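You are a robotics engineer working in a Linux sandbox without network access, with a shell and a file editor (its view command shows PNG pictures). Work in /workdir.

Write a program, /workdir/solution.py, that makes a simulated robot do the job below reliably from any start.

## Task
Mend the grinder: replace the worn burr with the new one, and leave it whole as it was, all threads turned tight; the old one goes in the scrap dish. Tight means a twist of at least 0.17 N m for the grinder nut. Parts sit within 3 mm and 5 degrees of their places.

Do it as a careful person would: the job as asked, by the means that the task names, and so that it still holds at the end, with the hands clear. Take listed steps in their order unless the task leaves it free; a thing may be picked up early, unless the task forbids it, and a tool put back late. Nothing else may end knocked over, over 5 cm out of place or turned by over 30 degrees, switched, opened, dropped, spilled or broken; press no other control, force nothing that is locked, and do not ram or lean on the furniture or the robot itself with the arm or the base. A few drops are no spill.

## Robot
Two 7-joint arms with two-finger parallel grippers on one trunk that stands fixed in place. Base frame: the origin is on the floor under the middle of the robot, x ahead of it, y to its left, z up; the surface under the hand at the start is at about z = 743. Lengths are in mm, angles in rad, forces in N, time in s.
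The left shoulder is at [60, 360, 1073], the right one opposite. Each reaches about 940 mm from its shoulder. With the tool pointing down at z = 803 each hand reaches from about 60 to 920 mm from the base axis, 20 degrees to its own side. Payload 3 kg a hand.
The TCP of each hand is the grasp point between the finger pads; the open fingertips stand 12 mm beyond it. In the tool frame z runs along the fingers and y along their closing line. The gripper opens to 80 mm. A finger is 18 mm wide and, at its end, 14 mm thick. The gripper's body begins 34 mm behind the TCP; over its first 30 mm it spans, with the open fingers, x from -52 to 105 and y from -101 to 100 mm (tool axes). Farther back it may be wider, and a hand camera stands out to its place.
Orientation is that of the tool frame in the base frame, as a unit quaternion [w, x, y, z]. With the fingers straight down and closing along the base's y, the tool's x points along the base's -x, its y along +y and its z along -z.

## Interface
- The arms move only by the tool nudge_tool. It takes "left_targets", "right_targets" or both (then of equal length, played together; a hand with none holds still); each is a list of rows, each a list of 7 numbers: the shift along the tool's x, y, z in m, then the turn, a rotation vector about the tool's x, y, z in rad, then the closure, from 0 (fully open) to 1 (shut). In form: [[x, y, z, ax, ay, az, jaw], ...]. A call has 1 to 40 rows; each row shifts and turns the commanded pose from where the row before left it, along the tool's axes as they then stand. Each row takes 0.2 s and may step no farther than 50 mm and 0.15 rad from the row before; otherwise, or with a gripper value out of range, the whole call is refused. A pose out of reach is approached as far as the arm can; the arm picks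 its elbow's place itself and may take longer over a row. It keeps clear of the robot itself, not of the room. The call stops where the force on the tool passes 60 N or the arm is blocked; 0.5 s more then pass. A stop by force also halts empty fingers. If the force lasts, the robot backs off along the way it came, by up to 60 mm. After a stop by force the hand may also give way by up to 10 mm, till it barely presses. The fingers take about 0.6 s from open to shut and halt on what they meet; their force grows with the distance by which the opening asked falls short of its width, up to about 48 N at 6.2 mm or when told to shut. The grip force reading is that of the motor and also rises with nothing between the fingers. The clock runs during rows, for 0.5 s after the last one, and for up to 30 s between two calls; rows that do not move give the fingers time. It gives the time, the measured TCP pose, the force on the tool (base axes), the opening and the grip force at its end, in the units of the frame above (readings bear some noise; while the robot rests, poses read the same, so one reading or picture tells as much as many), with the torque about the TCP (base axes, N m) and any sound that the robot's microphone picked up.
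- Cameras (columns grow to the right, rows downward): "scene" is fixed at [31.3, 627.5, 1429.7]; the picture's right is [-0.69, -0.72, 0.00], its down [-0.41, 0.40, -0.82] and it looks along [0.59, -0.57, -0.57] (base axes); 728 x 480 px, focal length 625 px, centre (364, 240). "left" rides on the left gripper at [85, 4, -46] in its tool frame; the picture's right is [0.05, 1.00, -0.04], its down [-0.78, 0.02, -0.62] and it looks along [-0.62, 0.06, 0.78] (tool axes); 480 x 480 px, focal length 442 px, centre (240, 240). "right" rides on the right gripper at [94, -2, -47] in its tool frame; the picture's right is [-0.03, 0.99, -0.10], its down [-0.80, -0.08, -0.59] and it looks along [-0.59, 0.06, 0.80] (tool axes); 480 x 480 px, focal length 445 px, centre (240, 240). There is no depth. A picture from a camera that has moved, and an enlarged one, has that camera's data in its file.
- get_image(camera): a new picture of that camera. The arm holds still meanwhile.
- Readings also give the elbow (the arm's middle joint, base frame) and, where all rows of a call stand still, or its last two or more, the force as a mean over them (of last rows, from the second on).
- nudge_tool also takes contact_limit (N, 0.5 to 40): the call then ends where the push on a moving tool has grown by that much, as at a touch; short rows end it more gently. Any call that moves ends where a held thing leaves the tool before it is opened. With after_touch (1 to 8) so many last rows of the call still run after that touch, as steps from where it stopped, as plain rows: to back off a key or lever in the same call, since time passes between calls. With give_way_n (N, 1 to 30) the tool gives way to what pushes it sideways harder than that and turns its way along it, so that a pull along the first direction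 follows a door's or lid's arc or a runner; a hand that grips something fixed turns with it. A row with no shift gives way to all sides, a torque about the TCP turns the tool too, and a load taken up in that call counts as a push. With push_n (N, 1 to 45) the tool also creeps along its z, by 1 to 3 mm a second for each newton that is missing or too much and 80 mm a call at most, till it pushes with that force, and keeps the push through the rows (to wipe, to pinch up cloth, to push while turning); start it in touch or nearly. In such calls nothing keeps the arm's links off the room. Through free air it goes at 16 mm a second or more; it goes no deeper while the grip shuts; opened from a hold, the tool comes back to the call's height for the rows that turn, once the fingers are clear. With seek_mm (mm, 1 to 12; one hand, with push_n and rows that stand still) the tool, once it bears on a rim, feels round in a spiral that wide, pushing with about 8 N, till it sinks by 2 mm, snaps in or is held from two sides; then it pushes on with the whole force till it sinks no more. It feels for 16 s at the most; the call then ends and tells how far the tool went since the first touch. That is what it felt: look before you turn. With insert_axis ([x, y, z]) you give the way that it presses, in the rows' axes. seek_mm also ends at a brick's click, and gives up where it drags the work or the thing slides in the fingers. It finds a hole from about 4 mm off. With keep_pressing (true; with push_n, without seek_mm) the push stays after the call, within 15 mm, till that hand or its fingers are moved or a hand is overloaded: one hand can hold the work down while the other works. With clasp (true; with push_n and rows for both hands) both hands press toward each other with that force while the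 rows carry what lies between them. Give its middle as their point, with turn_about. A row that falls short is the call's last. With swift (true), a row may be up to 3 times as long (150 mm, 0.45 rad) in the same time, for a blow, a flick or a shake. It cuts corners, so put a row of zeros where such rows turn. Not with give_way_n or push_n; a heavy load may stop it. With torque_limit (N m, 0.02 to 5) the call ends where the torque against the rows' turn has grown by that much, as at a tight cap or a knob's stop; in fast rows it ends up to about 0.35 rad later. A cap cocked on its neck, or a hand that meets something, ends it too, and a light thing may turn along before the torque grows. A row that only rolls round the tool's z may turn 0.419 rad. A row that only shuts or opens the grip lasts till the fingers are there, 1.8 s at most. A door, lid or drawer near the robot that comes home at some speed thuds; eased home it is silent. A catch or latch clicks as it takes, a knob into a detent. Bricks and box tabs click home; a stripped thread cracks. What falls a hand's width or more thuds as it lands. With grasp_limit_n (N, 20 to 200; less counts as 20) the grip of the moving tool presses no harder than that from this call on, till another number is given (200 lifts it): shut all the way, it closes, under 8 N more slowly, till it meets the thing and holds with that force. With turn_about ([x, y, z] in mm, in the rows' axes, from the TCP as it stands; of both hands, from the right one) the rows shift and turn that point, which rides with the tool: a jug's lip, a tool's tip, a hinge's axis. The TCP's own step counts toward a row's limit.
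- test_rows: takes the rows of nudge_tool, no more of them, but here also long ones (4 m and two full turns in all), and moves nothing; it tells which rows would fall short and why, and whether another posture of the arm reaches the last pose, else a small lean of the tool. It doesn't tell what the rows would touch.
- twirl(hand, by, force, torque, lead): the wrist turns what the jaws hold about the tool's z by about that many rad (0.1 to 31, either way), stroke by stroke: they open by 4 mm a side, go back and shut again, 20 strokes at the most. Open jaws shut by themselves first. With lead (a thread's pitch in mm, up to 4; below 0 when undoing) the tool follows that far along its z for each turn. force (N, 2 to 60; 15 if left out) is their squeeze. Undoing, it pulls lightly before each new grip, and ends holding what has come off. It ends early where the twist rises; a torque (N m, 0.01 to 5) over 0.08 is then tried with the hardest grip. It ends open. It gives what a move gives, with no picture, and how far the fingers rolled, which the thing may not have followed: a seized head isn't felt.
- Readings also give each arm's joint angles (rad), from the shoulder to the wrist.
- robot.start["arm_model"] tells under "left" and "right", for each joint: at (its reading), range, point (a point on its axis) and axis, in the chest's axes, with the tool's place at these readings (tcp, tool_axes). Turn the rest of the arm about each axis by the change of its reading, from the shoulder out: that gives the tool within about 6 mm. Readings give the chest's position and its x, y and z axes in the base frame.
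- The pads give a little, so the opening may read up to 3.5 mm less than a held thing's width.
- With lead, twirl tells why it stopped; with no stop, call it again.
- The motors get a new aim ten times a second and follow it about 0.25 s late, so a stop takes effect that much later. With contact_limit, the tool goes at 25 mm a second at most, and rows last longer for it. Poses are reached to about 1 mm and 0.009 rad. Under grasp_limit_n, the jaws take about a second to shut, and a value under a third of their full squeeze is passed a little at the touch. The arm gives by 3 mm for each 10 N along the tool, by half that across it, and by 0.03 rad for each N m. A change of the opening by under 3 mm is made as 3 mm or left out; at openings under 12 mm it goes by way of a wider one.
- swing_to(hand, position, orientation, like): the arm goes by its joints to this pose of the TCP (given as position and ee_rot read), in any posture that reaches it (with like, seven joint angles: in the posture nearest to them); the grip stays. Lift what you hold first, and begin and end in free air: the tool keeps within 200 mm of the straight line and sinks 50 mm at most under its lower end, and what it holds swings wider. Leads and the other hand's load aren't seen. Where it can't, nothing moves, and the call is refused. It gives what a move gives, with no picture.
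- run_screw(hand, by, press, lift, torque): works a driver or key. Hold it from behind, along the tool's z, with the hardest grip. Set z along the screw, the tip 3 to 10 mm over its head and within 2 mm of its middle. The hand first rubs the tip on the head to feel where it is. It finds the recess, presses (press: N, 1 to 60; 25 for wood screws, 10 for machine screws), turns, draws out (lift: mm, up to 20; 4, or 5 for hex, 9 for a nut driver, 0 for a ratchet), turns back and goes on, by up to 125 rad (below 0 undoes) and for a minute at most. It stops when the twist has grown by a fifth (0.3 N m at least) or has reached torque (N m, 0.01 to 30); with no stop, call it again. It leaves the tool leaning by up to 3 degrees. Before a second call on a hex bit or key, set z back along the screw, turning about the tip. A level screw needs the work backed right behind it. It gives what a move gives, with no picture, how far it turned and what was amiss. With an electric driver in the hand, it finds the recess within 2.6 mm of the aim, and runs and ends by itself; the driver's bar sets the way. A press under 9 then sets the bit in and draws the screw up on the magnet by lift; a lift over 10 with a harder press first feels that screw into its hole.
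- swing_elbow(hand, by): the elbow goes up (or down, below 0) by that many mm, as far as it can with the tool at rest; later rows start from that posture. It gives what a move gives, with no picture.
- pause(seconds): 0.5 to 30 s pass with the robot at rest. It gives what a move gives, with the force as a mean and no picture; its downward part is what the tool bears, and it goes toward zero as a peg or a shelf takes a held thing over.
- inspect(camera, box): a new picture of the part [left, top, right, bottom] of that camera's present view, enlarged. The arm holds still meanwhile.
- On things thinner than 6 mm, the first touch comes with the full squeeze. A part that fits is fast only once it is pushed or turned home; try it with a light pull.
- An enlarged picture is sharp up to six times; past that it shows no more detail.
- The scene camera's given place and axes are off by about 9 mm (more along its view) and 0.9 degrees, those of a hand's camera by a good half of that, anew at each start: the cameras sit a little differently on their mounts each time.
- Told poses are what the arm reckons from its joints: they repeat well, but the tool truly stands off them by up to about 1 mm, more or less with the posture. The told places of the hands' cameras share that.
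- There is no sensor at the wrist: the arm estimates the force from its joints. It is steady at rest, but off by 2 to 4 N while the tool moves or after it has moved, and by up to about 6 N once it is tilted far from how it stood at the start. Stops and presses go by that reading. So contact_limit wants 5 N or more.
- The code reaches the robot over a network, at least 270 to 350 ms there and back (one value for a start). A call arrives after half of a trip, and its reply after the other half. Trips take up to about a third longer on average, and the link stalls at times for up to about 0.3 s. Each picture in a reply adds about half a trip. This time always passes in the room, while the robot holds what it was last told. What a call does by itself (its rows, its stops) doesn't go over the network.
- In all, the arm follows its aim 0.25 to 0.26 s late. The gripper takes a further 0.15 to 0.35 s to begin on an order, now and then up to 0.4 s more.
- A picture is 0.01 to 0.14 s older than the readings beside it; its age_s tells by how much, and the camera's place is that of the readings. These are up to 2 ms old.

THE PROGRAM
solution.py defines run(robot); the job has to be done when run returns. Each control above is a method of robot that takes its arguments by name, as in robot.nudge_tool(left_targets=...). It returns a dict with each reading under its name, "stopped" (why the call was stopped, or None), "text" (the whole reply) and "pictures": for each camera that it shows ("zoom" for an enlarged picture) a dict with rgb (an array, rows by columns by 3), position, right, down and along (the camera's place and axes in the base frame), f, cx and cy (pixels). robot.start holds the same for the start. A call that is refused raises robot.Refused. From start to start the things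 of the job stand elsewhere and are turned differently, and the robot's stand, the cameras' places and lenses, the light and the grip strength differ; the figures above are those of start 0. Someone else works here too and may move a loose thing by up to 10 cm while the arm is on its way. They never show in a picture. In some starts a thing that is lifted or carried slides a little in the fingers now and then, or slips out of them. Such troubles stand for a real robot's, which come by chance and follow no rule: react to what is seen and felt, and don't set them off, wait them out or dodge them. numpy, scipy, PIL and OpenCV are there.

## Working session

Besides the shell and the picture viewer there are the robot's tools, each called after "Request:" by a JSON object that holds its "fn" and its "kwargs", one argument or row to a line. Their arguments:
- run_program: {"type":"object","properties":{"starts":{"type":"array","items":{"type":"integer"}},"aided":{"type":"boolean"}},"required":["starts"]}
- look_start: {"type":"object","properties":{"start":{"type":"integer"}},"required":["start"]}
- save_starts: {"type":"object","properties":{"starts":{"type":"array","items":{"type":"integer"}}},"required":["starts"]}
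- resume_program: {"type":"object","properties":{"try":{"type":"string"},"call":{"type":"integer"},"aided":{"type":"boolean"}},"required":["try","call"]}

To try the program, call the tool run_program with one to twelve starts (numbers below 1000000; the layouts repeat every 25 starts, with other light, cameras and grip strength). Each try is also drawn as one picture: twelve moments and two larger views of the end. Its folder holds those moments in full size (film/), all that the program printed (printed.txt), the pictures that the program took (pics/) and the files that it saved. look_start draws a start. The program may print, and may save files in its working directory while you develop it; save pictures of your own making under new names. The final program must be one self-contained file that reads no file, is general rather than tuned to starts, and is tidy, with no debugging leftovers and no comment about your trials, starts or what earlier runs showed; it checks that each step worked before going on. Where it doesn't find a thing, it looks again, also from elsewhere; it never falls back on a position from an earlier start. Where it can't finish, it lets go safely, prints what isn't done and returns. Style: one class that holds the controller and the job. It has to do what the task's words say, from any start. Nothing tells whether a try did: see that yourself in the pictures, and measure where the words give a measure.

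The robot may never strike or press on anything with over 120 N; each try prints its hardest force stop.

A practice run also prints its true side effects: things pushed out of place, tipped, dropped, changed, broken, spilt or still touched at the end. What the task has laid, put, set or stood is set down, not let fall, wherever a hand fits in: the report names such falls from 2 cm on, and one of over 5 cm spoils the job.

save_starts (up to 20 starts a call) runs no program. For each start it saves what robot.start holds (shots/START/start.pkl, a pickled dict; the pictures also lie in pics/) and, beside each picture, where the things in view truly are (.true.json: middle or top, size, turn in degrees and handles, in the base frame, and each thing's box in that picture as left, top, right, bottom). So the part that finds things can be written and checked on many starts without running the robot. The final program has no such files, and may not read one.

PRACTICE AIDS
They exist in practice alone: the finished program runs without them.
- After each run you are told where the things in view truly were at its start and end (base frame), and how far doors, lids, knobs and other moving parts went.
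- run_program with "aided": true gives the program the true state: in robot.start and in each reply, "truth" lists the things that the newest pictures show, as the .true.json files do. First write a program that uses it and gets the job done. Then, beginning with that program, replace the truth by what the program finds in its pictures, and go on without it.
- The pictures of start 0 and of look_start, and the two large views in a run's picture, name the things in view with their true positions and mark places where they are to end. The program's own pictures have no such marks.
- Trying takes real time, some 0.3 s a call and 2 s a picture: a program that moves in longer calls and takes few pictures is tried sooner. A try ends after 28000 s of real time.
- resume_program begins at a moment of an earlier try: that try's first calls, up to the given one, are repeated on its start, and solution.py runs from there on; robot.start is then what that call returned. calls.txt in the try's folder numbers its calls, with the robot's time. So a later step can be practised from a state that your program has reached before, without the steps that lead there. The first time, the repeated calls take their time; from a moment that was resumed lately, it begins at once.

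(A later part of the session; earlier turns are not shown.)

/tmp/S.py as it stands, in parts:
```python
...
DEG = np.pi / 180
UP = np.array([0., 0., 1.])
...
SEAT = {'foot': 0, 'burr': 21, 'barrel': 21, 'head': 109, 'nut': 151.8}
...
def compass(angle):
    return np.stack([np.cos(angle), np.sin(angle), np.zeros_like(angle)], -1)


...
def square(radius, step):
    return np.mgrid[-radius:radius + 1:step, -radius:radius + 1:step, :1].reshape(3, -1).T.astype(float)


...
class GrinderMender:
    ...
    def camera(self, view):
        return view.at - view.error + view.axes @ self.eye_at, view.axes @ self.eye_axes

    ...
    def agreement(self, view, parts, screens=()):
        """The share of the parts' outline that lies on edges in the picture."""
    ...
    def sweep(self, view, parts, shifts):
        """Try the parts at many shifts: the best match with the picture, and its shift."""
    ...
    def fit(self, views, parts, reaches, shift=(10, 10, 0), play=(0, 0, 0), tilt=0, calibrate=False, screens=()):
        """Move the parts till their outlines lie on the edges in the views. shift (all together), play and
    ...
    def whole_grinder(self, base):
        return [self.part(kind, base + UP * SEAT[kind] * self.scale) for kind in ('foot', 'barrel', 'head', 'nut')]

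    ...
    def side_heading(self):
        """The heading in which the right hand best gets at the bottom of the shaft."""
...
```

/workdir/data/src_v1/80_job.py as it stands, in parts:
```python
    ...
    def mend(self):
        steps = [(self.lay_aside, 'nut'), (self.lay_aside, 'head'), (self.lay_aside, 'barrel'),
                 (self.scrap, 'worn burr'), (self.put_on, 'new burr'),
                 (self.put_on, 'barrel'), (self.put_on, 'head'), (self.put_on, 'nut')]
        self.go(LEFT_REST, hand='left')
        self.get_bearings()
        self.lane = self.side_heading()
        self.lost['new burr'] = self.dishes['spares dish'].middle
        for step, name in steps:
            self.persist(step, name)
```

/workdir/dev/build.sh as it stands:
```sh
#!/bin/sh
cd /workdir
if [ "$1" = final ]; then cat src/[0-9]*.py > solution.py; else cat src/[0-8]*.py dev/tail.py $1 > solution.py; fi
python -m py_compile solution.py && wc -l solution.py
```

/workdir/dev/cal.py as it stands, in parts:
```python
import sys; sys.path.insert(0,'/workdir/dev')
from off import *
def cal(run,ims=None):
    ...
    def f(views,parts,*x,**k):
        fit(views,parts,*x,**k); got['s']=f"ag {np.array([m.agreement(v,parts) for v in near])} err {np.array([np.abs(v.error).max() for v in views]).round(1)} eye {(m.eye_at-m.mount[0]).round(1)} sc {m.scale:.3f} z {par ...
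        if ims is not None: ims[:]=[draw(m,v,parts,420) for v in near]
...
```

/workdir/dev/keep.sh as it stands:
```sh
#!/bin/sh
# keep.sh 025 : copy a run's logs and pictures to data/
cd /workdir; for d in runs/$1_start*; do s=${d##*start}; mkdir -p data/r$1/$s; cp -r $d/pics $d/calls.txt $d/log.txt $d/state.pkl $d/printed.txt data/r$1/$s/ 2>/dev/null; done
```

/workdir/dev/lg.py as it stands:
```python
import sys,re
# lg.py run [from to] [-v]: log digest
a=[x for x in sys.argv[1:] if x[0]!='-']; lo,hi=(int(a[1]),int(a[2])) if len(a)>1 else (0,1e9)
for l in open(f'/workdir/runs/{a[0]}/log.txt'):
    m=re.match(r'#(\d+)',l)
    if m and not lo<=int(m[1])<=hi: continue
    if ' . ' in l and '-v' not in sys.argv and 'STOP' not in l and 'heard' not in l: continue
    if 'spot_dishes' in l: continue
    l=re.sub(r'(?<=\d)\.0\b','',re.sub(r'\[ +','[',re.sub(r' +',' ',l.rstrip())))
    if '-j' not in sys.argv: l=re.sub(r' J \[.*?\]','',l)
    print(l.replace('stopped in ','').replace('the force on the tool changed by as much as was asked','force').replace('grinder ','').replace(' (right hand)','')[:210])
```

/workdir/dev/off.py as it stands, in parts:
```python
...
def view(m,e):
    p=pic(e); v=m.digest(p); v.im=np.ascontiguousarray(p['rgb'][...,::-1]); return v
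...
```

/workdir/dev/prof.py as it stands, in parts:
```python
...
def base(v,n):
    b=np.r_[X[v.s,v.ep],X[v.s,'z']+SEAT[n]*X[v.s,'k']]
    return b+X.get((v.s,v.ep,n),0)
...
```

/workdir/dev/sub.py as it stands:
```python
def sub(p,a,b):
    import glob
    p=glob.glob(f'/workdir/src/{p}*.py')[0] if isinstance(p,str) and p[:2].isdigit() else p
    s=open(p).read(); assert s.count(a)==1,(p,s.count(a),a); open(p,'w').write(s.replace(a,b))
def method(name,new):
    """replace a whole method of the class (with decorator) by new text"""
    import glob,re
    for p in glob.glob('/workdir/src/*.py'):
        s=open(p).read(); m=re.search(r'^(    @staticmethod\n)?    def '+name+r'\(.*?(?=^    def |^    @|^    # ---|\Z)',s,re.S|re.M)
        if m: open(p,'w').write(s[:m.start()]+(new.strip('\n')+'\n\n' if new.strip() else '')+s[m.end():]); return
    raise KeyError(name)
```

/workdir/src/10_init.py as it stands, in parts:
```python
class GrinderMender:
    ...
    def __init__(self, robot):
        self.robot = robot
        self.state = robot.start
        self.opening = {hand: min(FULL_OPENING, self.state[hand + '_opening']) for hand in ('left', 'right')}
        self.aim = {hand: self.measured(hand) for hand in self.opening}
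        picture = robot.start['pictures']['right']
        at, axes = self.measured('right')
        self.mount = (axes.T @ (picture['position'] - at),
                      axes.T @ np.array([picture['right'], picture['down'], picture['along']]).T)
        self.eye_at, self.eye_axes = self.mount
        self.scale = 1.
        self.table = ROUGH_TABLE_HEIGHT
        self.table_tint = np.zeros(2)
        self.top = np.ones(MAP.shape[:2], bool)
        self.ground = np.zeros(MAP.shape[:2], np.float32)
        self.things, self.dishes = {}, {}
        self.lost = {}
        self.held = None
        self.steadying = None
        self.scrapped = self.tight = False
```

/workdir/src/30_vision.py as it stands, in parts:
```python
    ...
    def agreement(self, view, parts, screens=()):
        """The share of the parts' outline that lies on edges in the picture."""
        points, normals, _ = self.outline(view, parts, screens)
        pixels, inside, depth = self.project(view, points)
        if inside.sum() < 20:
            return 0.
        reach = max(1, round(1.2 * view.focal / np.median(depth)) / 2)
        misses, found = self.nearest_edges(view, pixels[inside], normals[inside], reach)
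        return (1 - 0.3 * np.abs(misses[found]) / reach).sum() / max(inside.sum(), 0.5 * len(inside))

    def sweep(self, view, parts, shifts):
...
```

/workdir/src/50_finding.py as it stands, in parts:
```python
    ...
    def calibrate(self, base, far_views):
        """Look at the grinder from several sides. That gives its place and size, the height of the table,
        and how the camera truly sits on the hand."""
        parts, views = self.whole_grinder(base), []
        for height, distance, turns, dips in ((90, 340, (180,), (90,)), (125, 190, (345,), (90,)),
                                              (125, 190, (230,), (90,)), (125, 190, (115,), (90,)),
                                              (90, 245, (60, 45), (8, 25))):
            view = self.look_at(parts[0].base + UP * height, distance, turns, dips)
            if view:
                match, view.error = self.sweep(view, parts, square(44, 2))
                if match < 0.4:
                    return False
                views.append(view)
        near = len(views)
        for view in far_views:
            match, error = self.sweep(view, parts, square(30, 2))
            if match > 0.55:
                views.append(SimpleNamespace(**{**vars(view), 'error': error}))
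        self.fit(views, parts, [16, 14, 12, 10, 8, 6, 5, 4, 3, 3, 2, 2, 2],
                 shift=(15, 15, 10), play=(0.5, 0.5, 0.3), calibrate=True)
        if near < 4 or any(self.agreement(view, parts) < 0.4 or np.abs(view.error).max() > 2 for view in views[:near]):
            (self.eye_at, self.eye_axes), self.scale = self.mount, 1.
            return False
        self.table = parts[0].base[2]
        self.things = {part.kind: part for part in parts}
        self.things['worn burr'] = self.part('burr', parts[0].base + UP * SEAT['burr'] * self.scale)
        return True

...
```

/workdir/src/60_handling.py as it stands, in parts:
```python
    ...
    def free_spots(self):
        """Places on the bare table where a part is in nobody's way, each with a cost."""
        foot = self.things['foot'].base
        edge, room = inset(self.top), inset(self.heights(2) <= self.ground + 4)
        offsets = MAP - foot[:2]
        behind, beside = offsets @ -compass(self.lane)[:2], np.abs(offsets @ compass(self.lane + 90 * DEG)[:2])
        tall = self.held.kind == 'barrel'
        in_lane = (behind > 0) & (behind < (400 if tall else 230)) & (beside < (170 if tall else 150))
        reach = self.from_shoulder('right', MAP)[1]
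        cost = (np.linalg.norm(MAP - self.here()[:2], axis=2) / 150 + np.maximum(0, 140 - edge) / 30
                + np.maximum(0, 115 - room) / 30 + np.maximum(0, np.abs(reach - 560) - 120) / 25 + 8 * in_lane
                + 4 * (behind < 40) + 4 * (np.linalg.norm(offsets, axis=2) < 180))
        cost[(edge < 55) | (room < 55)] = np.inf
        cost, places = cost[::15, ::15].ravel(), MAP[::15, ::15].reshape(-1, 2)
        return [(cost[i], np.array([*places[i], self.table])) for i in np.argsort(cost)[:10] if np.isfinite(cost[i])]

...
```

```bash
cd /workdir && cat > /tmp/e1.py <<'EOF'
import sys; sys.path.insert(0,'/workdir/dev')
from sub import *
sub('60',"""        behind, beside = offsets @ -compass(self.lane)[:2], np.abs(offsets @ compass(self.lane + 90 * DEG)[:2])
""","""        lane = self.side_heading()
        behind, beside = offsets @ -compass(lane)[:2], np.abs(offsets @ compass(lane + 90 * DEG)[:2])
""")
sub('50',"""                match, view.error = self.sweep(view, parts, square(44, 2))
                if match < 0.4:
                    return False
                views.append(view)
        near = len(views)
""","""                match, error = self.sweep(view, parts, square(44, 2))
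                if match < 0.4:
                    return False
                view.error = self.sweep(view, parts[2:], error + square(12, 2))[1]
                views.append(view)
        near, top = len(views), parts[2:]
        self.fit(views, top, [12, 10, 8, 6, 4], shift=(15, 15, 10), calibrate=True)
        parts = self.whole_grinder(top[0].base - UP * SEAT['head'] * self.scale)
""")
EOF
python /tmp/e1.py; sed -i "s/fit(views,parts,\*x,\*\*k); got/fit(views,parts,*x,**k)\n        if len(parts)<4: return\n        got/" dev/cal.py; time python dev/cal.py data/r025/{1,2,3,4,5,7,8,9,10,11,12} data/r023/{0,6,13,14} 2>&1 | cut -c1-220
```

```text
/r025/1 0.57/0.14 True ag [0.67 0.79 0.73 0.72 0.67] err [0.1 0.1 0.2 0.  0.2 0.1 0.1] eye [-3.1  2.1 -0. ] sc 0.939 z 743.7 [-0.   0.1  0.9]
/r025/2 0.56/0.00 True ag [0.66 0.8  0.76 0.68 0.62] err [0.2 0.1 0.1 0.2 0.3 0. ] eye [-2.1  0.  -3.3] sc 0.990 z 736.6 [0.  0.  0.4]
/r025/3 0.43/0.00 True ag [0.65 0.74 0.74 0.73 0.66] err [0.1 0.3 0.2 0.2 0.5 0.  0.2] eye [-7.8 -0.1  4.3] sc 1.015 z 748.5 [-0.   0.   0.2]
/r025/4 0.61/0.13 True ag [0.71 0.79 0.77 0.8  0.75] err [0.1 0.1 0.1 0.1 0.1 0.1] eye [-1.1  2.7  6. ] sc 0.981 z 749.3 [ 0.1 -0.1  0.8]
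/r025/5 0.51/0.00 True ag [0.55 0.71 0.71 0.73 0.65] err [0.2 0.1 0.1 0.1 0.1 0.2] eye [-4.5 -1.3  0.4] sc 0.946 z 738.8 [-0.  -0.   1.8]
/r025/7 0.49/0.10 True ag [0.71 0.81 0.82 0.78 0.66] err [0.3 0.1 0.2 0.2 0.2 0.1 0.1] eye [-3.3  9.4  1.1] sc 0.945 z 749.0 [-0.1 -0.   1.6]
/r025/8 0.66/0.17 True ag [0.72 0.85 0.82 0.81 0.7 ] err [0.1 0.1 0.1 0.1 0.  0.1] eye [-7.4 -0.9  5.2] sc 0.984 z 747.1 [-0.  -0.1  1.4]
/r025/9 0.46/0.00 True ag [0.6  0.53 0.58 0.61 0.56] err [0.1 0.1 0.1 0.1 0.  0.1] eye [ 0.6  2.7 -2.9] sc 0.971 z 734.8 [ 0.  -0.1  0.5]
r025/10 0.55/0.18 True ag [0.61 0.77 0.68 0.77 0.63] err [0.2 0.3 0.1 0.1 0.3 0.1 0.1] eye [1.3 0.6 5.1] sc 0.975 z 746.2 [-0.1 -0.   2. ]
r025/11 0.59/0.00 True ag [0.67 0.77 0.75 0.78 0.66] err [0.1 0.1 0.1 0.1 0.1 0.2 0. ] eye [0.4 5.4 5. ] sc 1.027 z 729.7 [ 0.1 -0.   1.1]
r025/12 0.60/0.16 True ag [0.65 0.79 0.75 0.76 0.66] err [0.2 0.1 0.1 0.1 0.2 0.1 0.1] eye [-4.9 -3.1 -1.4] sc 1.002 z 737.9 [-0.  -0.1  0.2]
/r023/0 0.61/0.00 True ag [0.69 0.82 0.75 0.77 0.72] err [0.1 0.1 0.2 0.2 0.  0.1] eye [ 2.1 -6.3  3. ] sc 0.978 z 742.5 [-0.1 -0.1  1.3]
/r023/6 0.42/0.00 True ag [0.66 0.78 0.76 0.78 0.66] err [0.  0.4 0.1 0.4 0.8 0.1] eye [0.9 3.9 0.5] sc 0.956 z 744.9 [-0.1  0.1 -0.2]
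r023/13 0.52/0.19 True ag [0.68 0.81 0.76 0.79 0.67] err [0.2 0.2 0.1 0.1 0.3 0.  0.1] eye [-4.7  1.2  8.8] sc 0.996 z 747.7 [-0.   0.   0.1]
r023/14 0.17/0.14 False None
real	0m50.301s
user	1m3.248s
sys	0m0.875s
```

```bash
cd /workdir && cat > /tmp/e2.py <<'EOF'
import sys; sys.path.insert(0,'/workdir/dev')
from sub import *
sub('10',"        self.scale = 1.\n","        self.scale = self.sharpness = 1.\n")
sub('30','''        """The share of the parts' outline that lies on edges in the picture."""''','''        """The share of the parts' outline that lies on edges in the picture, allowing for a blurred camera."""''')
sub('30',"/ max(inside.sum(), 0.5 * len(inside))\n","/ max(inside.sum(), 0.5 * len(inside)) / self.sharpness\n")
sub('50',"""        if near < 4 or any(self.agreement(view, parts) < 0.4 or np.abs(view.error).max() > 2 for view in views[:near]):
""","""        agreements = [self.agreement(view, parts) * (np.abs(view.error).max() < 2) for view in views[:near]]
        if near < 4 or min(agreements) < 0.38:
""")
sub('50',"""        self.table = parts[0].base[2]
""","""        self.table = parts[0].base[2]
        self.sharpness = min(1, self.sharpness * np.mean(agreements) / 0.72)
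""")
EOF
python /tmp/e2.py; dev/build.sh
```

```text
1372 solution.py
```

Request:
{"fn": "run_program", "kwargs": {
  "starts": [3,9,12,15,16,18,19,20,21,22,23,24],
  "aided": true
}}

```text
start 3: the program ran to its end; ended at 2912 s after 1168 calls; force stops 0; side effects: none; picture: runs/026_start3/film.png
truly, at the start (base frame, mm): grinder foot middle [531.0, -129.0, 831.0], turned -122.0 degrees; burr middle [455.0, 15.0, 763.0], turned 172.0 degrees; grinder barrel middle [531.0, -129.0, 819.0], turned -122.0 degrees; grinder head middle [531.0, -129.0, 881.0], turned -122.0 degrees; grinder nut middle [531.0, -129.0, 911.0], turned -122.0 degrees; mill scrap top [695.0, -181.0, 753.0], turned -69.0 degrees
truly, at the end (base frame, mm): grinder foot middle [539.0, -146.0, 831.0], turned -137.0 degrees; burr middle [539.0, -145.0, 780.0], turned 57.0 degrees; grinder barrel middle [547.0, -148.0, 841.0], turned -119.0 degrees; grinder head middle [540.0, -146.0, 906.0], turned -90.0 degrees; grinder nut middle [641.0, -370.0, 757.0], turned -170.0 degrees; worn burr middle [695.0, -177.0, 763.0], turned -148.0 degrees; mill scrap top [695.0, -181.0, 753.0], turned -69.0 degrees
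Trying again: the nut does not get tight.
Trying again: the nut does not get tight.
Trying again: the nut does not get tight.
Trying again: the nut does not get tight.
Trying again: the grinder is not where it was.
Giving up: the grinder no longer stands in view. Not done: put on the nut, scrap the worn burr.

start 9: the program ran to its end; ended at 1272 s after 545 calls; force stops 2, the hardest at 75 N; side effects: none; picture: runs/026_start9/film.png
truly, at the start (base frame, mm): grinder foot middle [658.0, -89.0, 814.0], turned -34.0 degrees; burr middle [565.0, 49.0, 749.0], turned -24.0 degrees; grinder barrel middle [658.0, -89.0, 802.0], turned -34.0 degrees; grinder head middle [658.0, -89.0, 862.0], turned -34.0 degrees; grinder nut middle [658.0, -89.0, 891.0], turned -34.0 degrees; mill scrap top [773.0, 24.0, 740.0], turned -73.0 degrees; spares dish middle [570.0, 35.0, 742.0], turned -69.0 degrees
truly, at the end (base frame, mm): grinder foot middle [655.0, -94.0, 814.0], turned -35.0 degrees; grinder barrel middle [655.0, -94.0, 802.0], turned -16.0 degrees; grinder head middle [655.0, -94.0, 862.0], turned -19.0 degrees; grinder nut middle [745.0, -395.0, 743.0], turned -11.0 degrees; worn burr middle [774.0, 27.0, 749.0], turned -19.0 degrees; mill scrap top [773.0, 24.0, 740.0], turned -73.0 degrees
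Trying again: the nut does not get tight.
Trying again: the fingers missed the nut.
Trying again: the right arm was stopped: stopped in row 24 (right hand): the force on the tool passed its limit at 73 N (the readings are from after the stop); the commanded pose is now the measured one.
Trying again: the right arm was stopped: stopped in row 25 (right hand): the force on the tool passed its limit at 75 N (the readings are from after the stop); the commanded pose is now the measured one.
Giving up: the nut was not found. Not done: put on the nut, scrap the worn burr.

start 12: the program ran to its end; ended at 4549 s after 1764 calls; force stops 0; side effects: none; picture: runs/026_start12/film.png
truly, at the start (base frame, mm): grinder foot middle [513.0, 28.0, 818.0], turned -41.0 degrees; burr middle [336.0, 95.0, 751.0], turned -8.0 degrees; grinder barrel middle [513.0, 28.0, 806.0], turned -41.0 degrees; grinder head middle [513.0, 28.0, 868.0], turned -41.0 degrees; grinder nut middle [513.0, 28.0, 897.0], turned -41.0 degrees; mill scrap top [521.0, 143.0, 742.0], turned -74.0 degrees; scrap dish middle [521.0, 143.0, 744.0], turned -74.0 degrees; box leaflet middle [913.0, -312.0, 874.0], turned -78.0 degrees; grinder leaflet middle [825.0, 114.0, 874.0], turned -78.0 degrees; spares dish middle [347.0, 82.0, 744.0], turned -67.0 degrees
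truly, at the end (base frame, mm): grinder foot middle [525.0, 13.0, 818.0], turned -39.0 degrees; grinder barrel middle [527.0, 13.0, 806.0], turned -25.0 degrees; grinder head middle [526.0, 13.0, 868.0], turned -25.0 degrees; grinder nut middle [518.0, -221.0, 746.0], turned -144.0 degrees; worn burr middle [517.0, 145.0, 751.0], turned 137.0 degrees; mill scrap top [520.0, 144.0, 742.0], turned -74.0 degrees
Trying again: the nut does not get tight.
Trying again: the nut does not get tight.
Trying again: the nut does not get tight.
Trying again: the nut does not get tight.
Trying again: the nut does not get tight.
Trying again: the nut does not get tight.
Trying again: the nut does not get tight.
Giving up: it did not work in several tries. Not done: put on the nut, scrap the worn burr.

start 15: the program ran to its end; ended at 4115 s after 1668 calls; force stops 0; side effects: none; picture: runs/026_start15/film.png
truly, at the start (base frame, mm): grinder foot middle [579.0, 74.0, 820.0], turned -83.0 degrees; burr middle [460.0, 78.0, 753.0], turned -166.0 degrees; grinder barrel middle [579.0, 74.0, 808.0], turned -83.0 degrees; grinder head middle [579.0, 74.0, 870.0], turned -83.0 degrees; grinder nut middle [579.0, 74.0, 899.0], turned -83.0 degrees; mill scrap top [685.0, 120.0, 744.0], turned -66.0 degrees; spares dish middle [467.0, 96.0, 746.0], turned -36.0 degrees
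truly, at the end (base frame, mm): grinder foot middle [609.0, 58.0, 820.0], turned -95.0 degrees; grinder barrel middle [611.0, 57.0, 808.0], turned -76.0 degrees; mill scrap top [685.0, 120.0, 744.0], turned -66.0 degrees
Trying again: the nut does not get tight.
Trying again: the nut does not get tight.
Trying again: the nut does not get tight.
Trying again: the nut does not get tight.
Trying again: the nut does not get tight.
Trying again: the nut does not get tight.
Trying again: the fingers missed the nut.
Trying again: the nut does not get tight.
Giving up: it did not work in several tries. Not done: put on the nut, scrap the worn burr.

start 16: the program ran to its end; ended at 3675 s after 1430 calls; force stops 0; side effects: none; picture: runs/026_start16/film.png
truly, at the start (base frame, mm): grinder foot middle [714.0, -8.0, 814.0], turned -96.0 degrees; burr middle [504.0, 39.0, 750.0], turned -7.0 degrees; grinder barrel middle [714.0, -8.0, 802.0], turned -96.0 degrees; grinder head middle [714.0, -8.0, 861.0], turned -96.0 degrees; grinder nut middle [714.0, -8.0, 890.0], turned -144.0 degrees; mill scrap top [744.0, 132.0, 741.0], turned -77.0 degrees; spares dish middle [520.0, 14.0, 743.0], turned -130.0 degrees
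truly, at the end (base frame, mm): grinder foot middle [731.0, -28.0, 814.0], turned -109.0 degrees; grinder barrel middle [730.0, -26.0, 802.0], turned -99.0 degrees; grinder head middle [731.0, -27.0, 861.0], turned -101.0 degrees; worn burr middle [738.0, 131.0, 750.0], turned 162.0 degrees; mill scrap top [746.0, 132.0, 741.0], turned -78.0 degrees
Trying again: the nut does not get tight.
Trying again: the nut does not get tight.
Trying again: the nut does not get tight.
Trying again: the nut does not get tight.
Trying again: the nut does not get tight.
Trying again: the fingers missed the nut.
Giving up: the nut was not found. Not done: put on the nut, scrap the worn burr.

start 18: the program ran to its end; ended at 4390 s after 1628 calls; force stops 0; side effects: none; picture: runs/026_start18/film.png
truly, at the start (base frame, mm): grinder foot middle [505.0, -95.0, 820.0], turned -114.0 degrees; burr middle [375.0, 54.0, 751.0], turned -157.0 degrees; grinder barrel middle [505.0, -95.0, 808.0], turned -114.0 degrees; grinder head middle [505.0, -95.0, 871.0], turned -114.0 degrees; grinder nut middle [505.0, -95.0, 901.0], turned -143.0 degrees; scrap dish middle [545.0, 61.0, 744.0], turned -24.0 degrees; box leaflet middle [784.0, -504.0, 875.0], turned -98.0 degrees
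truly, at the end (base frame, mm): 
Trying again: the barrel is not where it was.
Trying again: the nut does not get tight.
Trying again: the nut does not get tight.
Trying again: the nut does not get tight.
Trying again: the nut does not get tight.
Trying again: the right arm fell short.
Trying again: the nut does not get tight.
Trying again: the nut does not get tight.
Trying again: the right arm fell short.
Trying again: the nut slipped out of the fingers.
Giving up: it did not work in several tries. Not done: put on the nut, scrap the worn burr.

start 19: the program ran to its end; ended at 2396 s after 956 calls; force stops 0; side effects: none; picture: runs/026_start19/film.png
truly, at the start (base frame, mm): grinder foot middle [533.0, -114.0, 811.0], turned -109.0 degrees; burr middle [479.0, 107.0, 745.0], turned 32.0 degrees; grinder barrel middle [533.0, -114.0, 799.0], turned -109.0 degrees; grinder head middle [533.0, -114.0, 860.0], turned -109.0 degrees; grinder nut middle [533.0, -114.0, 889.0], turned -109.0 degrees; mill scrap top [645.0, -18.0, 736.0], turned -94.0 degrees; spares dish middle [466.0, 115.0, 738.0], turned -102.0 degrees
truly, at the end (base frame, mm): grinder foot middle [542.0, -126.0, 811.0], turned -119.0 degrees; burr middle [541.0, -126.0, 762.0], turned -20.0 degrees; grinder barrel middle [552.0, -126.0, 817.0], turned -112.0 degrees; grinder head middle [542.0, -126.0, 886.0], turned -120.0 degrees; grinder nut middle [671.0, -250.0, 740.0], turned -73.0 degrees; mill scrap top [646.0, -18.0, 736.0], turned -94.0 degrees
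Trying again: the fingers missed the nut.
Trying again: the nut does not get tight.
Trying again: the nut does not get tight.
Trying again: the nut does not get tight.
Trying again: the grinder is not where it was.
Giving up: the grinder no longer stands in view. Not done: put on the nut, scrap the worn burr.

start 20: the program ran to its end; ended at 4708 s after 1794 calls; force stops 0; side effects: none; picture: runs/026_start20/film.png
truly, at the start (base frame, mm): grinder foot middle [587.0, -62.0, 824.0], turned -71.0 degrees; burr middle [398.0, 71.0, 759.0], turned 137.0 degrees; grinder barrel middle [587.0, -62.0, 813.0], turned -71.0 degrees; grinder head middle [587.0, -62.0, 873.0], turned -71.0 degrees; grinder nut middle [587.0, -62.0, 901.0], turned -71.0 degrees; mill scrap top [681.0, 127.0, 750.0], turned -71.0 degrees; scrap dish middle [681.0, 127.0, 752.0], turned -71.0 degrees; spares dish middle [412.0, 67.0, 752.0], turned -77.0 degrees
truly, at the end (base frame, mm): grinder foot middle [608.0, -84.0, 824.0], turned -96.0 degrees; grinder barrel middle [609.0, -85.0, 813.0], turned -82.0 degrees; grinder head middle [608.0, -85.0, 873.0], turned -87.0 degrees; grinder nut middle [608.0, -84.0, 901.0], turned -23.0 degrees; worn burr middle [682.0, 126.0, 759.0], turned -120.0 degrees; mill scrap top [681.0, 127.0, 750.0], turned -71.0 degrees
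Trying again: the fingers missed the head.
Trying again: the nut does not get tight.
Trying again: the nut does not get tight.
Trying again: the nut does not get tight.
Trying again: the nut does not get tight.
Trying again: the nut does not get tight.
Trying again: the nut does not get tight.
Trying again: the fingers missed the nut.
Trying again: the nut does not get tight.
Giving up: it did not work in several tries. Not done: put on the nut, scrap the worn burr.

start 21: the program ran to its end; ended at 358 s after 178 calls; force stops 0; side effects: none; picture: runs/026_start21/film.png
truly, at the start (base frame, mm): grinder foot middle [598.0, -31.0, 829.0], turned -97.0 degrees; burr middle [678.0, 139.0, 759.0], turned -107.0 degrees; grinder barrel middle [598.0, -31.0, 817.0], turned -97.0 degrees; grinder head middle [598.0, -31.0, 881.0], turned -97.0 degrees; grinder nut middle [598.0, -31.0, 912.0], turned -135.0 degrees; mill scrap top [711.0, -96.0, 749.0], turned -50.0 degrees; scrap dish middle [711.0, -96.0, 751.0], turned -50.0 degrees
truly, at the end (base frame, mm): grinder foot middle [599.0, -32.0, 829.0], turned -96.0 degrees; burr middle [678.0, 139.0, 759.0], turned -107.0 degrees; grinder barrel middle [791.0, -189.0, 795.0], turned -125.0 degrees; grinder head middle [759.0, -400.0, 768.0], turned -121.0 degrees; grinder nut middle [729.0, -280.0, 754.0], turned -158.0 degrees; worn burr middle [714.0, -95.0, 759.0], turned -179.0 degrees; mill scrap top [712.0, -95.0, 749.0], turned -50.0 degrees; scrap dish middle [712.0, -95.0, 751.0], turned -50.0 degrees; spares dish middle [687.0, 123.0, 751.0], turned -77.0 degrees; grinder leaflet middle [977.0, 202.0, 868.0], turned -66.0 degrees
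Trying again: the right arm fell short.
Trying again: the right arm fell short.
Trying again: the right arm fell short.
Trying again: the right arm fell short.
Trying again: the right arm fell short.
Trying again: the right arm fell short.
Trying again: the right arm fell short.
Trying again: the right arm fell short.
Trying again: the right arm fell short.
Trying again: the right arm fell short.
Trying again: the right arm fell short.
Trying again: the right arm fell short.
Trying again: the right arm fell short.
Trying again: the right arm fell short.
Giving up: it did not work in several tries. Not done: scrap the worn burr, put on the new burr, put on the barrel, put on the head, put on the nut, scrap the worn burr.
While drawing back: the right arm fell short.
While drawing back: the right arm fell short.
While drawing back: the right arm fell short.
While drawing back: the right arm fell short.

start 22: the program ran to its end; ended at 2818 s after 1142 calls; force stops 0; side effects: none; picture: runs/026_start22/film.png
truly, at the start (base frame, mm): grinder foot middle [560.0, 25.0, 823.0], turned -109.0 degrees; burr middle [540.0, 194.0, 758.0], turned -87.0 degrees; grinder barrel middle [560.0, 25.0, 811.0], turned -109.0 degrees; grinder head middle [560.0, 25.0, 870.0], turned -109.0 degrees; grinder nut middle [560.0, 25.0, 899.0], turned 155.0 degrees; mill scrap top [698.0, 141.0, 749.0], turned -151.0 degrees; spares dish middle [524.0, 208.0, 751.0], turned -73.0 degrees; scrap dish middle [698.0, 141.0, 751.0], turned -151.0 degrees
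truly, at the end (base frame, mm): grinder foot middle [579.0, 10.0, 823.0], turned -106.0 degrees; burr middle [580.0, 11.0, 774.0], turned -139.0 degrees; grinder barrel middle [582.0, 9.0, 830.0], turned -110.0 degrees; grinder head middle [579.0, 10.0, 889.0], turned -81.0 degrees; grinder nut middle [580.0, -220.0, 753.0], turned 143.0 degrees; mill scrap top [698.0, 141.0, 749.0], turned -151.0 degrees; spares dish middle [524.0, 208.0, 751.0], turned -73.0 degrees
Trying again: the nut does not get tight.
Trying again: the nut does not get tight.
Trying again: the nut does not get tight.
Trying again: the nut does not get tight.
Trying again: the grinder is not where it was.
Giving up: the grinder no longer stands in view. Not done: put on the nut, scrap the worn burr.

start 23: the program ran to its end; ended at 4677 s after 1775 calls; force stops 0; side effects: none; picture: runs/026_start23/film.png
truly, at the start (base frame, mm): grinder foot middle [458.0, -43.0, 828.0], turned -161.0 degrees; burr middle [395.0, 99.0, 762.0], turned -57.0 degrees; grinder barrel middle [458.0, -43.0, 816.0], turned -161.0 degrees; grinder head middle [458.0, -43.0, 876.0], turned -161.0 degrees; grinder nut middle [458.0, -43.0, 904.0], turned -161.0 degrees; mill scrap top [632.0, 58.0, 753.0], turned -11.0 degrees; scrap dish middle [632.0, 58.0, 755.0], turned -11.0 degrees; grinder leaflet middle [848.0, 60.0, 875.0], turned -80.0 degrees; spares dish middle [419.0, 106.0, 755.0], turned -62.0 degrees
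truly, at the end (base frame, mm): grinder foot middle [465.0, -55.0, 828.0], turned 172.0 degrees; grinder barrel middle [467.0, -56.0, 816.0], turned -153.0 degrees; grinder head middle [466.0, -55.0, 876.0], turned -152.0 degrees; grinder nut middle [610.0, -191.0, 757.0], turned 75.0 degrees; worn burr middle [632.0, 59.0, 762.0], turned 157.0 degrees; mill scrap top [632.0, 58.0, 753.0], turned -11.0 degrees
Trying again: the fingers missed the head.
Trying again: the nut does not get tight.
Trying again: the nut does not get tight.
Trying again: the nut does not get tight.
Trying again: the nut does not get tight.
Trying again: the nut does not get tight.
Trying again: the nut does not get tight.
Trying again: the nut does not get tight.
Giving up: it did not work in several tries. Not done: put on the nut, scrap the worn burr.

start 24: the program ran to its end; ended at 4594 s after 1740 calls; force stops 1, the hardest at 60 N; side effects: none; picture: runs/026_start24/film.png
truly, at the start (base frame, mm): grinder foot middle [534.0, -74.0, 809.0], turned -121.0 degrees; burr middle [420.0, 31.0, 743.0], turned -50.0 degrees; grinder barrel middle [534.0, -74.0, 797.0], turned -121.0 degrees; grinder head middle [534.0, -74.0, 857.0], turned -121.0 degrees; grinder nut middle [534.0, -74.0, 886.0], turned -121.0 degrees; mill scrap top [639.0, 84.0, 734.0], turned -56.0 degrees; scrap dish middle [639.0, 84.0, 736.0], turned -56.0 degrees; spares dish middle [435.0, 29.0, 736.0], turned -85.0 degrees
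truly, at the end (base frame, mm): grinder foot middle [537.0, -96.0, 809.0], turned -33.0 degrees; grinder barrel middle [536.0, -98.0, 797.0], turned -121.0 degrees; grinder head middle [787.0, -759.0, 758.0], turned 140.0 degrees; worn burr middle [638.0, 85.0, 743.0], turned -73.0 degrees; mill scrap top [639.0, 84.0, 734.0], turned -56.0 degrees
Trying again: the fingers missed the nut.
Trying again: the nut does not get tight.
Trying again: the nut does not get tight.
Trying again: the nut does not get tight.
Trying again: the nut does not get tight.
Trying again: the nut does not get tight.
Trying again: the nut does not get tight.
Trying again: the nut does not get tight.
Giving up: it did not work in several tries. Not done: put on the nut, scrap the worn burr.
```

```bash
cd /workdir; dev/keep.sh 026; grep twist runs/026_start20/log.txt | head -64 | awk '{printf "%s(%s %s %s) ", $4,$6,$7,$8}'; echo; n=$(grep -m1 twist runs/026_start20/log.txt | sed 's/#\([0-9]*\).*/\1/'); echo $n; python dev/lg.py 026_start20 $((n+50)) $((n+60)) -v
```

```text
-0.05(23.1 79.0 -72.0) -0.01(22.8 -1.0 -72.0) -0.06(23.1 -80.0 -72.0) -0.01(23.0 -160.0 -72.0) -0.09(22.9 124.0 -72.0) 0.08(23.4 43.0 -72.0) 0.01(22.9 -16.0 -72.0) 0.0(23.5 -91.0 -72.0) 0.02(23.3 -168.0 -72.0) -0.08(22.9 119.0 -72.0) -0.08(23.0 38.0 -72.0) -0.09(22.3 -42.0 -72.0) -0.01(22.6 -122.0 -72.0) 0.02(22.6 159.0 -72.0) -0.01(21.9 86.0 -72.0) -0.02(23.5 7.0 -72.0) 0.05(23.4 -73.0 -72.0) 0.0(23.4 -139.0 -72.0) -0.02(23.3 144.0 -72.0) 0.02(24.4 64.0 -72.0) -0.01(24.6 -8.0 -72.0) 0.0(24.5 -87.0 -72.0) 0.02(24.6 -163.0 -72.0) 0.01(23.4 124.0 -72.0) -0.01(23.1 49.0 -72.0) -0.29(25.6 -26.0 -72.0) -0.45(22.9 -56.0 -73.0) -0.5(23.1 -57.0 -73.0) -0.42(23.4 -57.0 -73.0) -0.42(23.4 -57.0 -73.0) -0.42(23.6 -57.0 -73.0) -0.36(23.7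 -57.0 -73.0) -0.28(23.9 -58.0 -73.0) -0.27(22.9 -58.0 -73.0) -0.27(23.1 -58.0 -74.0) -0.45(23.6 -59.0 -74.0) -0.36(23.6 -59.0 -74.0) -0.4(23.0 -59.0 -74.0) -0.41(25.1 -59.0 -74.0) -0.3(24.9 -60.0 -74.0) -0.18(24.9 -61.0 -74.0) -0.18(24.7 -61.0 -74.0) -0.15(23.1 -61.0 -74.0) -0.12(25.7 -61.0 -74.0) -0.18(24.1 -61.0 -75.0) -0.26(24.6 -61.0 -75.0) -0.09(23.4 -61.0 -75.0) -0.16(23.2 -62.0 -75.0) -0.04(24.5 -62.0 -75.0) -0.16(24.5 -62.0 -75.0) -0.11(24.4 -62.0 -75.0) -0.05(24.4 -62.0 -75.0) -0.16(24.3 -62.0 -75.0) -0.15(23.7 -63.0 -75.0) -0.22(24.4 -63.0 -75.0) -0.1(25.0 -63.0 -75.0) -0.13(24.4 -63.0 -75.0) -0.24(25.3 -63.0 -75.0) -0.09(23.3 -63.0 -75.0) -0.15(25.5 -64.0 -76.0) -0.01(24.1 159.0 -77.0) 0.01(24.0 80.0 -77.0) 0.0(24.4 6.0 -77.0) -0.04(24.4 -70.0 -77.0) 
278
#328 716s . grip>grip r 1 [589.5 -64.9 164.7] [229 90] e [-0.1 0.2 -0.1] F [1 0.6 0.2] Tz -0.04 op 32.6 stops so far: 1
#328 716s twist -0.29 left 25.6 -26 -72
#329 719s . tighten>work_nut r 9 [590.2 -64.7 165.3] [227 90] e [0.6 0.4 0.9] F [1.5 1.1 1.5] Tz 0.4 op 21.8 stops so far: 1
#330 720s . grip>grip r 1 [589.5 -65.2 164.5] [227 90] e [-0.1 -0.1 0.1] F [0.1 0 0] Tz -0.05 op 32.6 stops so far: 1
#330 720s twist -0.45 left 22.9 -56 -73
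#331 724s . tighten>work_nut r 9 [589.4 -65 164.6] [227 90] e [-0.2 0.1 0.6] F [1.1 1.5 0.4] Tz 0.38 op 21.9 stops so far: 1
#332 725s . grip>grip r 1 [589.2 -64.9 164.8] [227 90] e [-0.4 0.2 0.8] F [-0.8 1.4 0.5] Tz -0.12 op 32.8 stops so far: 1
#332 725s twist -0.5 left 23.1 -57 -73
#333 729s . tighten>work_nut r 9 [589.4 -65.1 164.5] [227 90] e [-0.2 0 0.5] F [0.6 0.4 0.5] Tz 0.28 op 21.9 stops so far: 1
#334 730s . grip>grip r 1 [589 -65 164.7] [227 90] e [-0.6 0.1 0.7] F [-0.5 0.1 0.5] Tz -0.14 op 32.8 stops so far: 1
#334 730s twist -0.42 left 23.4 -57 -73
#335 734s . tighten>work_nut r 9 [589.4 -65 164.1] [227 90] e [-0.2 0.1 0.5] F [1.2 1.4 -0.1] Tz 0.35 op 21.9 stops so far: 1
#336 735s . grip>grip r 1 [589 -65 164.3] [227 90] e [-0.6 0.1 0.7] F [0 0.9 -0.2] Tz -0.07 op 32.8 stops so far: 1
#336 735s twist -0.42 left 23.4 -57 -73
#337 738s . tighten>work_nut r 9 [589.5 -64.8 164.1] [227 90] e [-0.1 0.3 0.5] F [0.9 0.6 0.1] Tz 0.39 op 21.9 stops so far: 1
#338 740s . grip>grip r 1 [589 -64.8 164.3] [227 90] e [-0.6 0.3 0.7] F [-0.3 0.8 -0.1] Tz -0.03 op 32.8 stops so far: 1
#338 740s twist -0.42 left 23.6 -57 -73
```

```bash
cd /workdir; python dev/lg.py 026_start20 372 384 -v | cut -c1-150; sed -n '372,376p' runs/026_start20/calls.txt | cut -c1-400; for s in 3 9 12 15 16 18 19 22 23 24; do echo -n "$s: "; grep twist runs/026_start$s/log.txt | head -60 | awk '{printf "%d ", -100*$4}'; echo; done
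```

```text
#372 821s . grip>grip r 1 [589.2 -65.2 163.5] [227 90] e [-0.4 -0.1 0.7] F [0.2 0.2 0.1] Tz -0.11 op 32.8 stops so far: 1
#372 821s twist -0.16 left 23.2 -62 -75
#373 825s . tighten>work_nut r 9 [589.4 -65.4 163.3] [227 90] e [-0.2 -0.3 0.5] F [-0.1 0.4 0.6] Tz -0.07 op 21.8 stops so far: 1
#374 826s . grip>grip r 1 [589.4 -64.9 162.9] [227 90] e [-0.2 0.2 0.1] F [-0.5 0.7 0.7] Tz -0.11 op 32.8 stops so far: 1
#374 826s twist -0.04 left 24.5 -62 -75
#375 830s . tighten>work_nut r 9 [589.6 -65.2 163.2] [227 90] e [-0 -0.1 0.4] F [1.5 0.9 -0.9] Tz 0.04 op 21.9 stops so far: 1
#376 831s . grip>grip r 1 [589.1 -65.1 163.5] [227 90] e [-0.5 0 0.7] F [0.1 0.8 -0.8] Tz -0.12 op 32.8 stops so far: 1
#376 831s twist -0.16 left 24.5 -62 -75
#377 834s . tighten>work_nut r 9 [589.8 -65.3 163.5] [227 90] e [0.2 -0.2 0.7] F [0.7 0.7 -1.7] Tz 0.03 op 21.8 stops so far: 1
#378 836s . grip>grip r 1 [589.3 -65.1 163.9] [227 90] e [-0.3 0 1.1] F [-0.1 1.5 -1.4] Tz -0.08 op 32.8 stops so far: 1
#378 836s twist -0.11 left 24.4 -62 -75
#379 839s . tighten>work_nut r 9 [589.6 -65.5 163.4] [227 90] e [-0 -0.4 0.6] F [1.1 0.4 0] Tz -0.05 op 21.8 stops so far: 1
#380 841s . grip>grip r 1 [589.2 -65.6 163.7] [227 90] e [-0.4 -0.5 0.9] F [0.6 1 0.1] Tz -0.1 op 32.8 stops so far: 1
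#380 841s twist -0.05 left 24.4 -62 -75
#381 844s . tighten>work_nut r 9 [589.4 -65.8 163.5] [227 90] e [-0.2 -0.7 0.7] F [3.5 1.2 -0.4] Tz 0.11 op 21.9 stops so far: 1
#382 845s . grip>grip r 1 [589.5 -65 163] [227 90] e [-0.1 0.1 0.2] F [1.3 0.7 -0.1] Tz -0.05 op 32.8 stops so far: 1
#382 845s twist -0.16 left 24.3 -62 -75
#383 849s . tighten>work_nut r 9 [589.2 -65.5 163.4] [227 90] e [-0.4 -0.4 0.6] F [1.9 -0.4 2.8] Tz 0.01 op 21.9 stops so far: 1
#384 850s . grip>grip r 1 [588.9 -65.2 163] [227 90] e [-0.7 -0.1 0.2] F [1.1 0.4 0.9] Tz -0.14 op 32.8 stops so far: 1
#384 850s twist -0.15 left 23.7 -63 -75
372 821.4 s nudge_tool
373 824.8 s nudge_tool
374 826.2 s nudge_tool
375 829.6 s nudge_tool
376 831.1 s nudge_tool
3: -5 -6 -5 2 -12 -1 1 2 -1 -9 -3 2 1 0 0 0 -2 -6 3 -6 -15 -1 2 1 -8 1 0 18 12 11 8 22 27 21 24 9 10 11 19 23 21 26 6 27 18 25 12 25 11 26 19 16 14 18 25 28 26 20 21 20 
9: 2 -14 4 -2 -7 -6 -8 -12 12 16 4 3 -6 5 -15 0 -3 28 -5 -2 23 7 16 21 5 13 2 3 19 7 -6 16 17 20 18 -2 31 9 2 -4 34 3 16 7 -2 18 21 7 5 20 12 8 11 12 7 19 27 19 11 4 
12: -1 4 -9 0 -1 -11 2 -1 -1 5 -10 -12 2 -10 -6 -2 1 -2 -14 -9 1 0 -3 0 8 0 -10 -9 -3 21 81 20 24 16 23 25 24 21 27 4 18 11 19 21 31 35 27 31 14 -1 37 25 31 28 47 40 23 42 39 37 
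15: 3 0 5 -4 -1 -2 9 -4 5 2 -18 -4 -13 0 -1 -22 -1 -10 -5 -17 4 17 35 52 40 22 38 30 44 56 42 62 34 36 36 49 44 36 36 40 44 39 25 33 25 42 38 35 33 55 34 32 30 46 52 38 47 52 35 51 
16: -3 -8 3 3 -8 -5 3 8 -5 -10 -6 9 -7 -10 0 -2 6 2 -4 -7 2 2 -5 -2 -11 2 -1 -1 -11 16 3 9 22 12 13 5 18 8 24 30 5 13 14 11 13 3 17 13 3 19 15 8 11 13 19 25 38 28 22 27 
18: -1 -3 0 -8 0 0 -2 -2 -1 -1 -6 -5 2 0 -1 -5 -8 -1 1 5 -3 4 4 -9 4 4 -8 95 71 70 63 74 59 63 68 77 63 63 78 76 89 76 79 81 89 98 91 70 81 91 83 74 96 100 99 105 100 92 89 109 
19: -6 -3 5 1 -2 -1 1 -3 4 -4 -6 -1 0 0 0 -1 -1 3 -3 -2 -2 1 -2 5 -1 -2 0 -1 14 81 24 28 27 27 21 27 25 27 32 36 34 31 31 25 33 36 28 26 31 35 28 37 30 31 35 43 41 25 47 47 
22: 2 -3 1 5 8 12 6 -15 -1 6 -5 -7 0 -3 -4 5 6 19 -5 9 -6 2 9 14 13 6 31 14 17 35 28 23 27 30 24 25 32 36 23 1 -8 25 9 20 18 36 9 13 13 18 4 5 -2 0 1 4 5 4 19 12 
23: 1 2 -1 0 0 9 9 5 12 -2 2 -4 -6 2 3 4 7 2 6 0 -8 -7 20 94 89 56 45 53 25 61 57 34 37 56 47 18 49 38 41 39 41 43 40 40 42 39 44 47 42 38 44 23 38 43 34 36 53 43 52 44 
24: 0 10 1 9 -4 -8 -3 -7 2 2 -3 -8 -4 2 -6 -2 -8 -3 -1 -13 2 8 -1 -1 0 1 6 2 27 71 54 78 48 77 72 85 74 82 83 87 75 70 73 74 83 78 84 81 64 73 64 66 60 70 73 56 48 48 59 47 
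```

```bash
cd /workdir && for s in 3 9 12 15 16 18 19 20 21 22 23 24; do echo "--- $s"; grep -E '!!|STOP|heard' runs/026_start$s/log.txt | grep -v 'as was asked' | grep -E '!! (prepare|lay_aside|scrap|put_on)|STOP|heard' | awk '{$1=$1};1' | cut -c1-130 | head -5; done
```

```text
--- 3
#404 870s !! put_on nut LookupError('the nut does not get tight')
#628 1470s !! put_on nut LookupError('the nut does not get tight')
#849 2051s !! put_on nut LookupError('the nut does not get tight')
#1065 2625s !! put_on nut LookupError('the nut does not get tight')
#1143 2875s !! put_on nut LookupError('the grinder is not where it was')
--- 9
#361 839s !! put_on nut LookupError('the nut does not get tight')
#442 1073s !! put_on nut LookupError('the fingers missed the nut')
#474 1125s . travel>go r 24 [698.1 -89.0 158.8] [263 86] e [0.0 0.0 0.0] F [0.2 0.7 3.8] Tz 0.02 op 40.0 J [ 0.2 0.7 0.2 1.5 -0.2 
#474 1125s !! put_on nut LookupError('the right arm was stopped: stopped in row 24 (right hand): the force on the tool passed its 
#485 1150s . travel>go r 25 [694.9 -91.5 167.2] [263 85] e [0.0 0.0 0.0] F [0.7 1.2 0.1] Tz -0.05 op 52.0 J [ 0.2 0.7 0.3 1.5 -0.3
--- 12
#377 836s !! put_on nut LookupError('the nut does not get tight')
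#599 1435s !! put_on nut LookupError('the nut does not get tight')
#818 2011s !! put_on nut LookupError('the nut does not get tight')
#1035 2575s !! put_on nut LookupError('the nut does not get tight')
#1257 3169s !! put_on nut LookupError('the nut does not get tight')
--- 15
#362 809s !! put_on nut LookupError('the nut does not get tight')
#570 1331s !! put_on nut LookupError('the nut does not get tight')
#779 1867s !! put_on nut LookupError('the nut does not get tight')
#989 2405s !! put_on nut LookupError('the nut does not get tight')
#1198 2937s !! put_on nut LookupError('the nut does not get tight')
--- 16
#413 867s !! put_on nut LookupError('the nut does not get tight')
#632 1471s !! put_on nut LookupError('the nut does not get tight')
#850 2093s !! put_on nut LookupError('the nut does not get tight')
#1073 2715s !! put_on nut LookupError('the nut does not get tight')
#1292 3313s !! put_on nut LookupError('the nut does not get tight')
--- 18
#184 407s !! put_on barrel LookupError('the barrel is not where it was')
#387 886s !! put_on nut LookupError('the nut does not get tight')
#602 1465s !! put_on nut LookupError('the nut does not get tight')
#829 2110s !! put_on nut LookupError('the nut does not get tight')
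#1056 2779s !! put_on nut LookupError('the nut does not get tight')
--- 19
#243 518s !! put_on nut LookupError('the fingers missed the nut')
#415 915s !! put_on nut LookupError('the nut does not get tight')
#632 1491s !! put_on nut LookupError('the nut does not get tight')
#854 2117s !! put_on nut LookupError('the nut does not get tight')
#931 2357s !! put_on nut LookupError('the grinder is not where it was')
--- 20
#153 358s . set_down>creep r 7 [682.7 130.1 33.0] [88 38] e [0.0 0.0 0.0] F [1.3 1.2 2.1] Tz 0.09 op 37.3 J [0.4 1.1 0.3 1.3 1.1 0
#211 463s !! put_on head LookupError('the fingers missed the head')
#396 879s !! put_on nut LookupError('the nut does not get tight')
#617 1486s !! put_on nut LookupError('the nut does not get tight')
#838 2085s !! put_on nut LookupError('the nut does not get tight')
--- 21
#144 317s !! scrap worn burr LookupError('the right arm fell short')
--- 22
#399 847s !! put_on nut LookupError('the nut does not get tight')
#612 1406s !! put_on nut LookupError('the nut does not get tight')
#825 1971s !! put_on nut LookupError('the nut does not get tight')
#1039 2537s !! put_on nut LookupError('the nut does not get tight')
#1117 2781s !! put_on nut LookupError('the grinder is not where it was')
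--- 23
#206 440s !! put_on head LookupError('the fingers missed the head')
#391 876s !! put_on nut LookupError('the nut does not get tight')
#603 1441s !! put_on nut LookupError('the nut does not get tight')
#824 2053s !! put_on nut LookupError('the nut does not get tight')
#1037 2616s !! put_on nut LookupError('the nut does not get tight')
--- 24
#238 520s !! put_on nut LookupError('the fingers missed the nut')
#416 929s !! put_on nut LookupError('the nut does not get tight')
#481 1160s . set_down>creep r 6 [ 519.6 -309.7 18.7] [196 90] e [0.0 0.0 0.0] F [ 1.9 -1.6 0.1] Tz -0.1 op 22.1 J [ 0.1 0.5 0.0 2.
#636 1535s !! put_on nut LookupError('the nut does not get tight')
#855 2161s !! put_on nut LookupError('the nut does not get tight')
```

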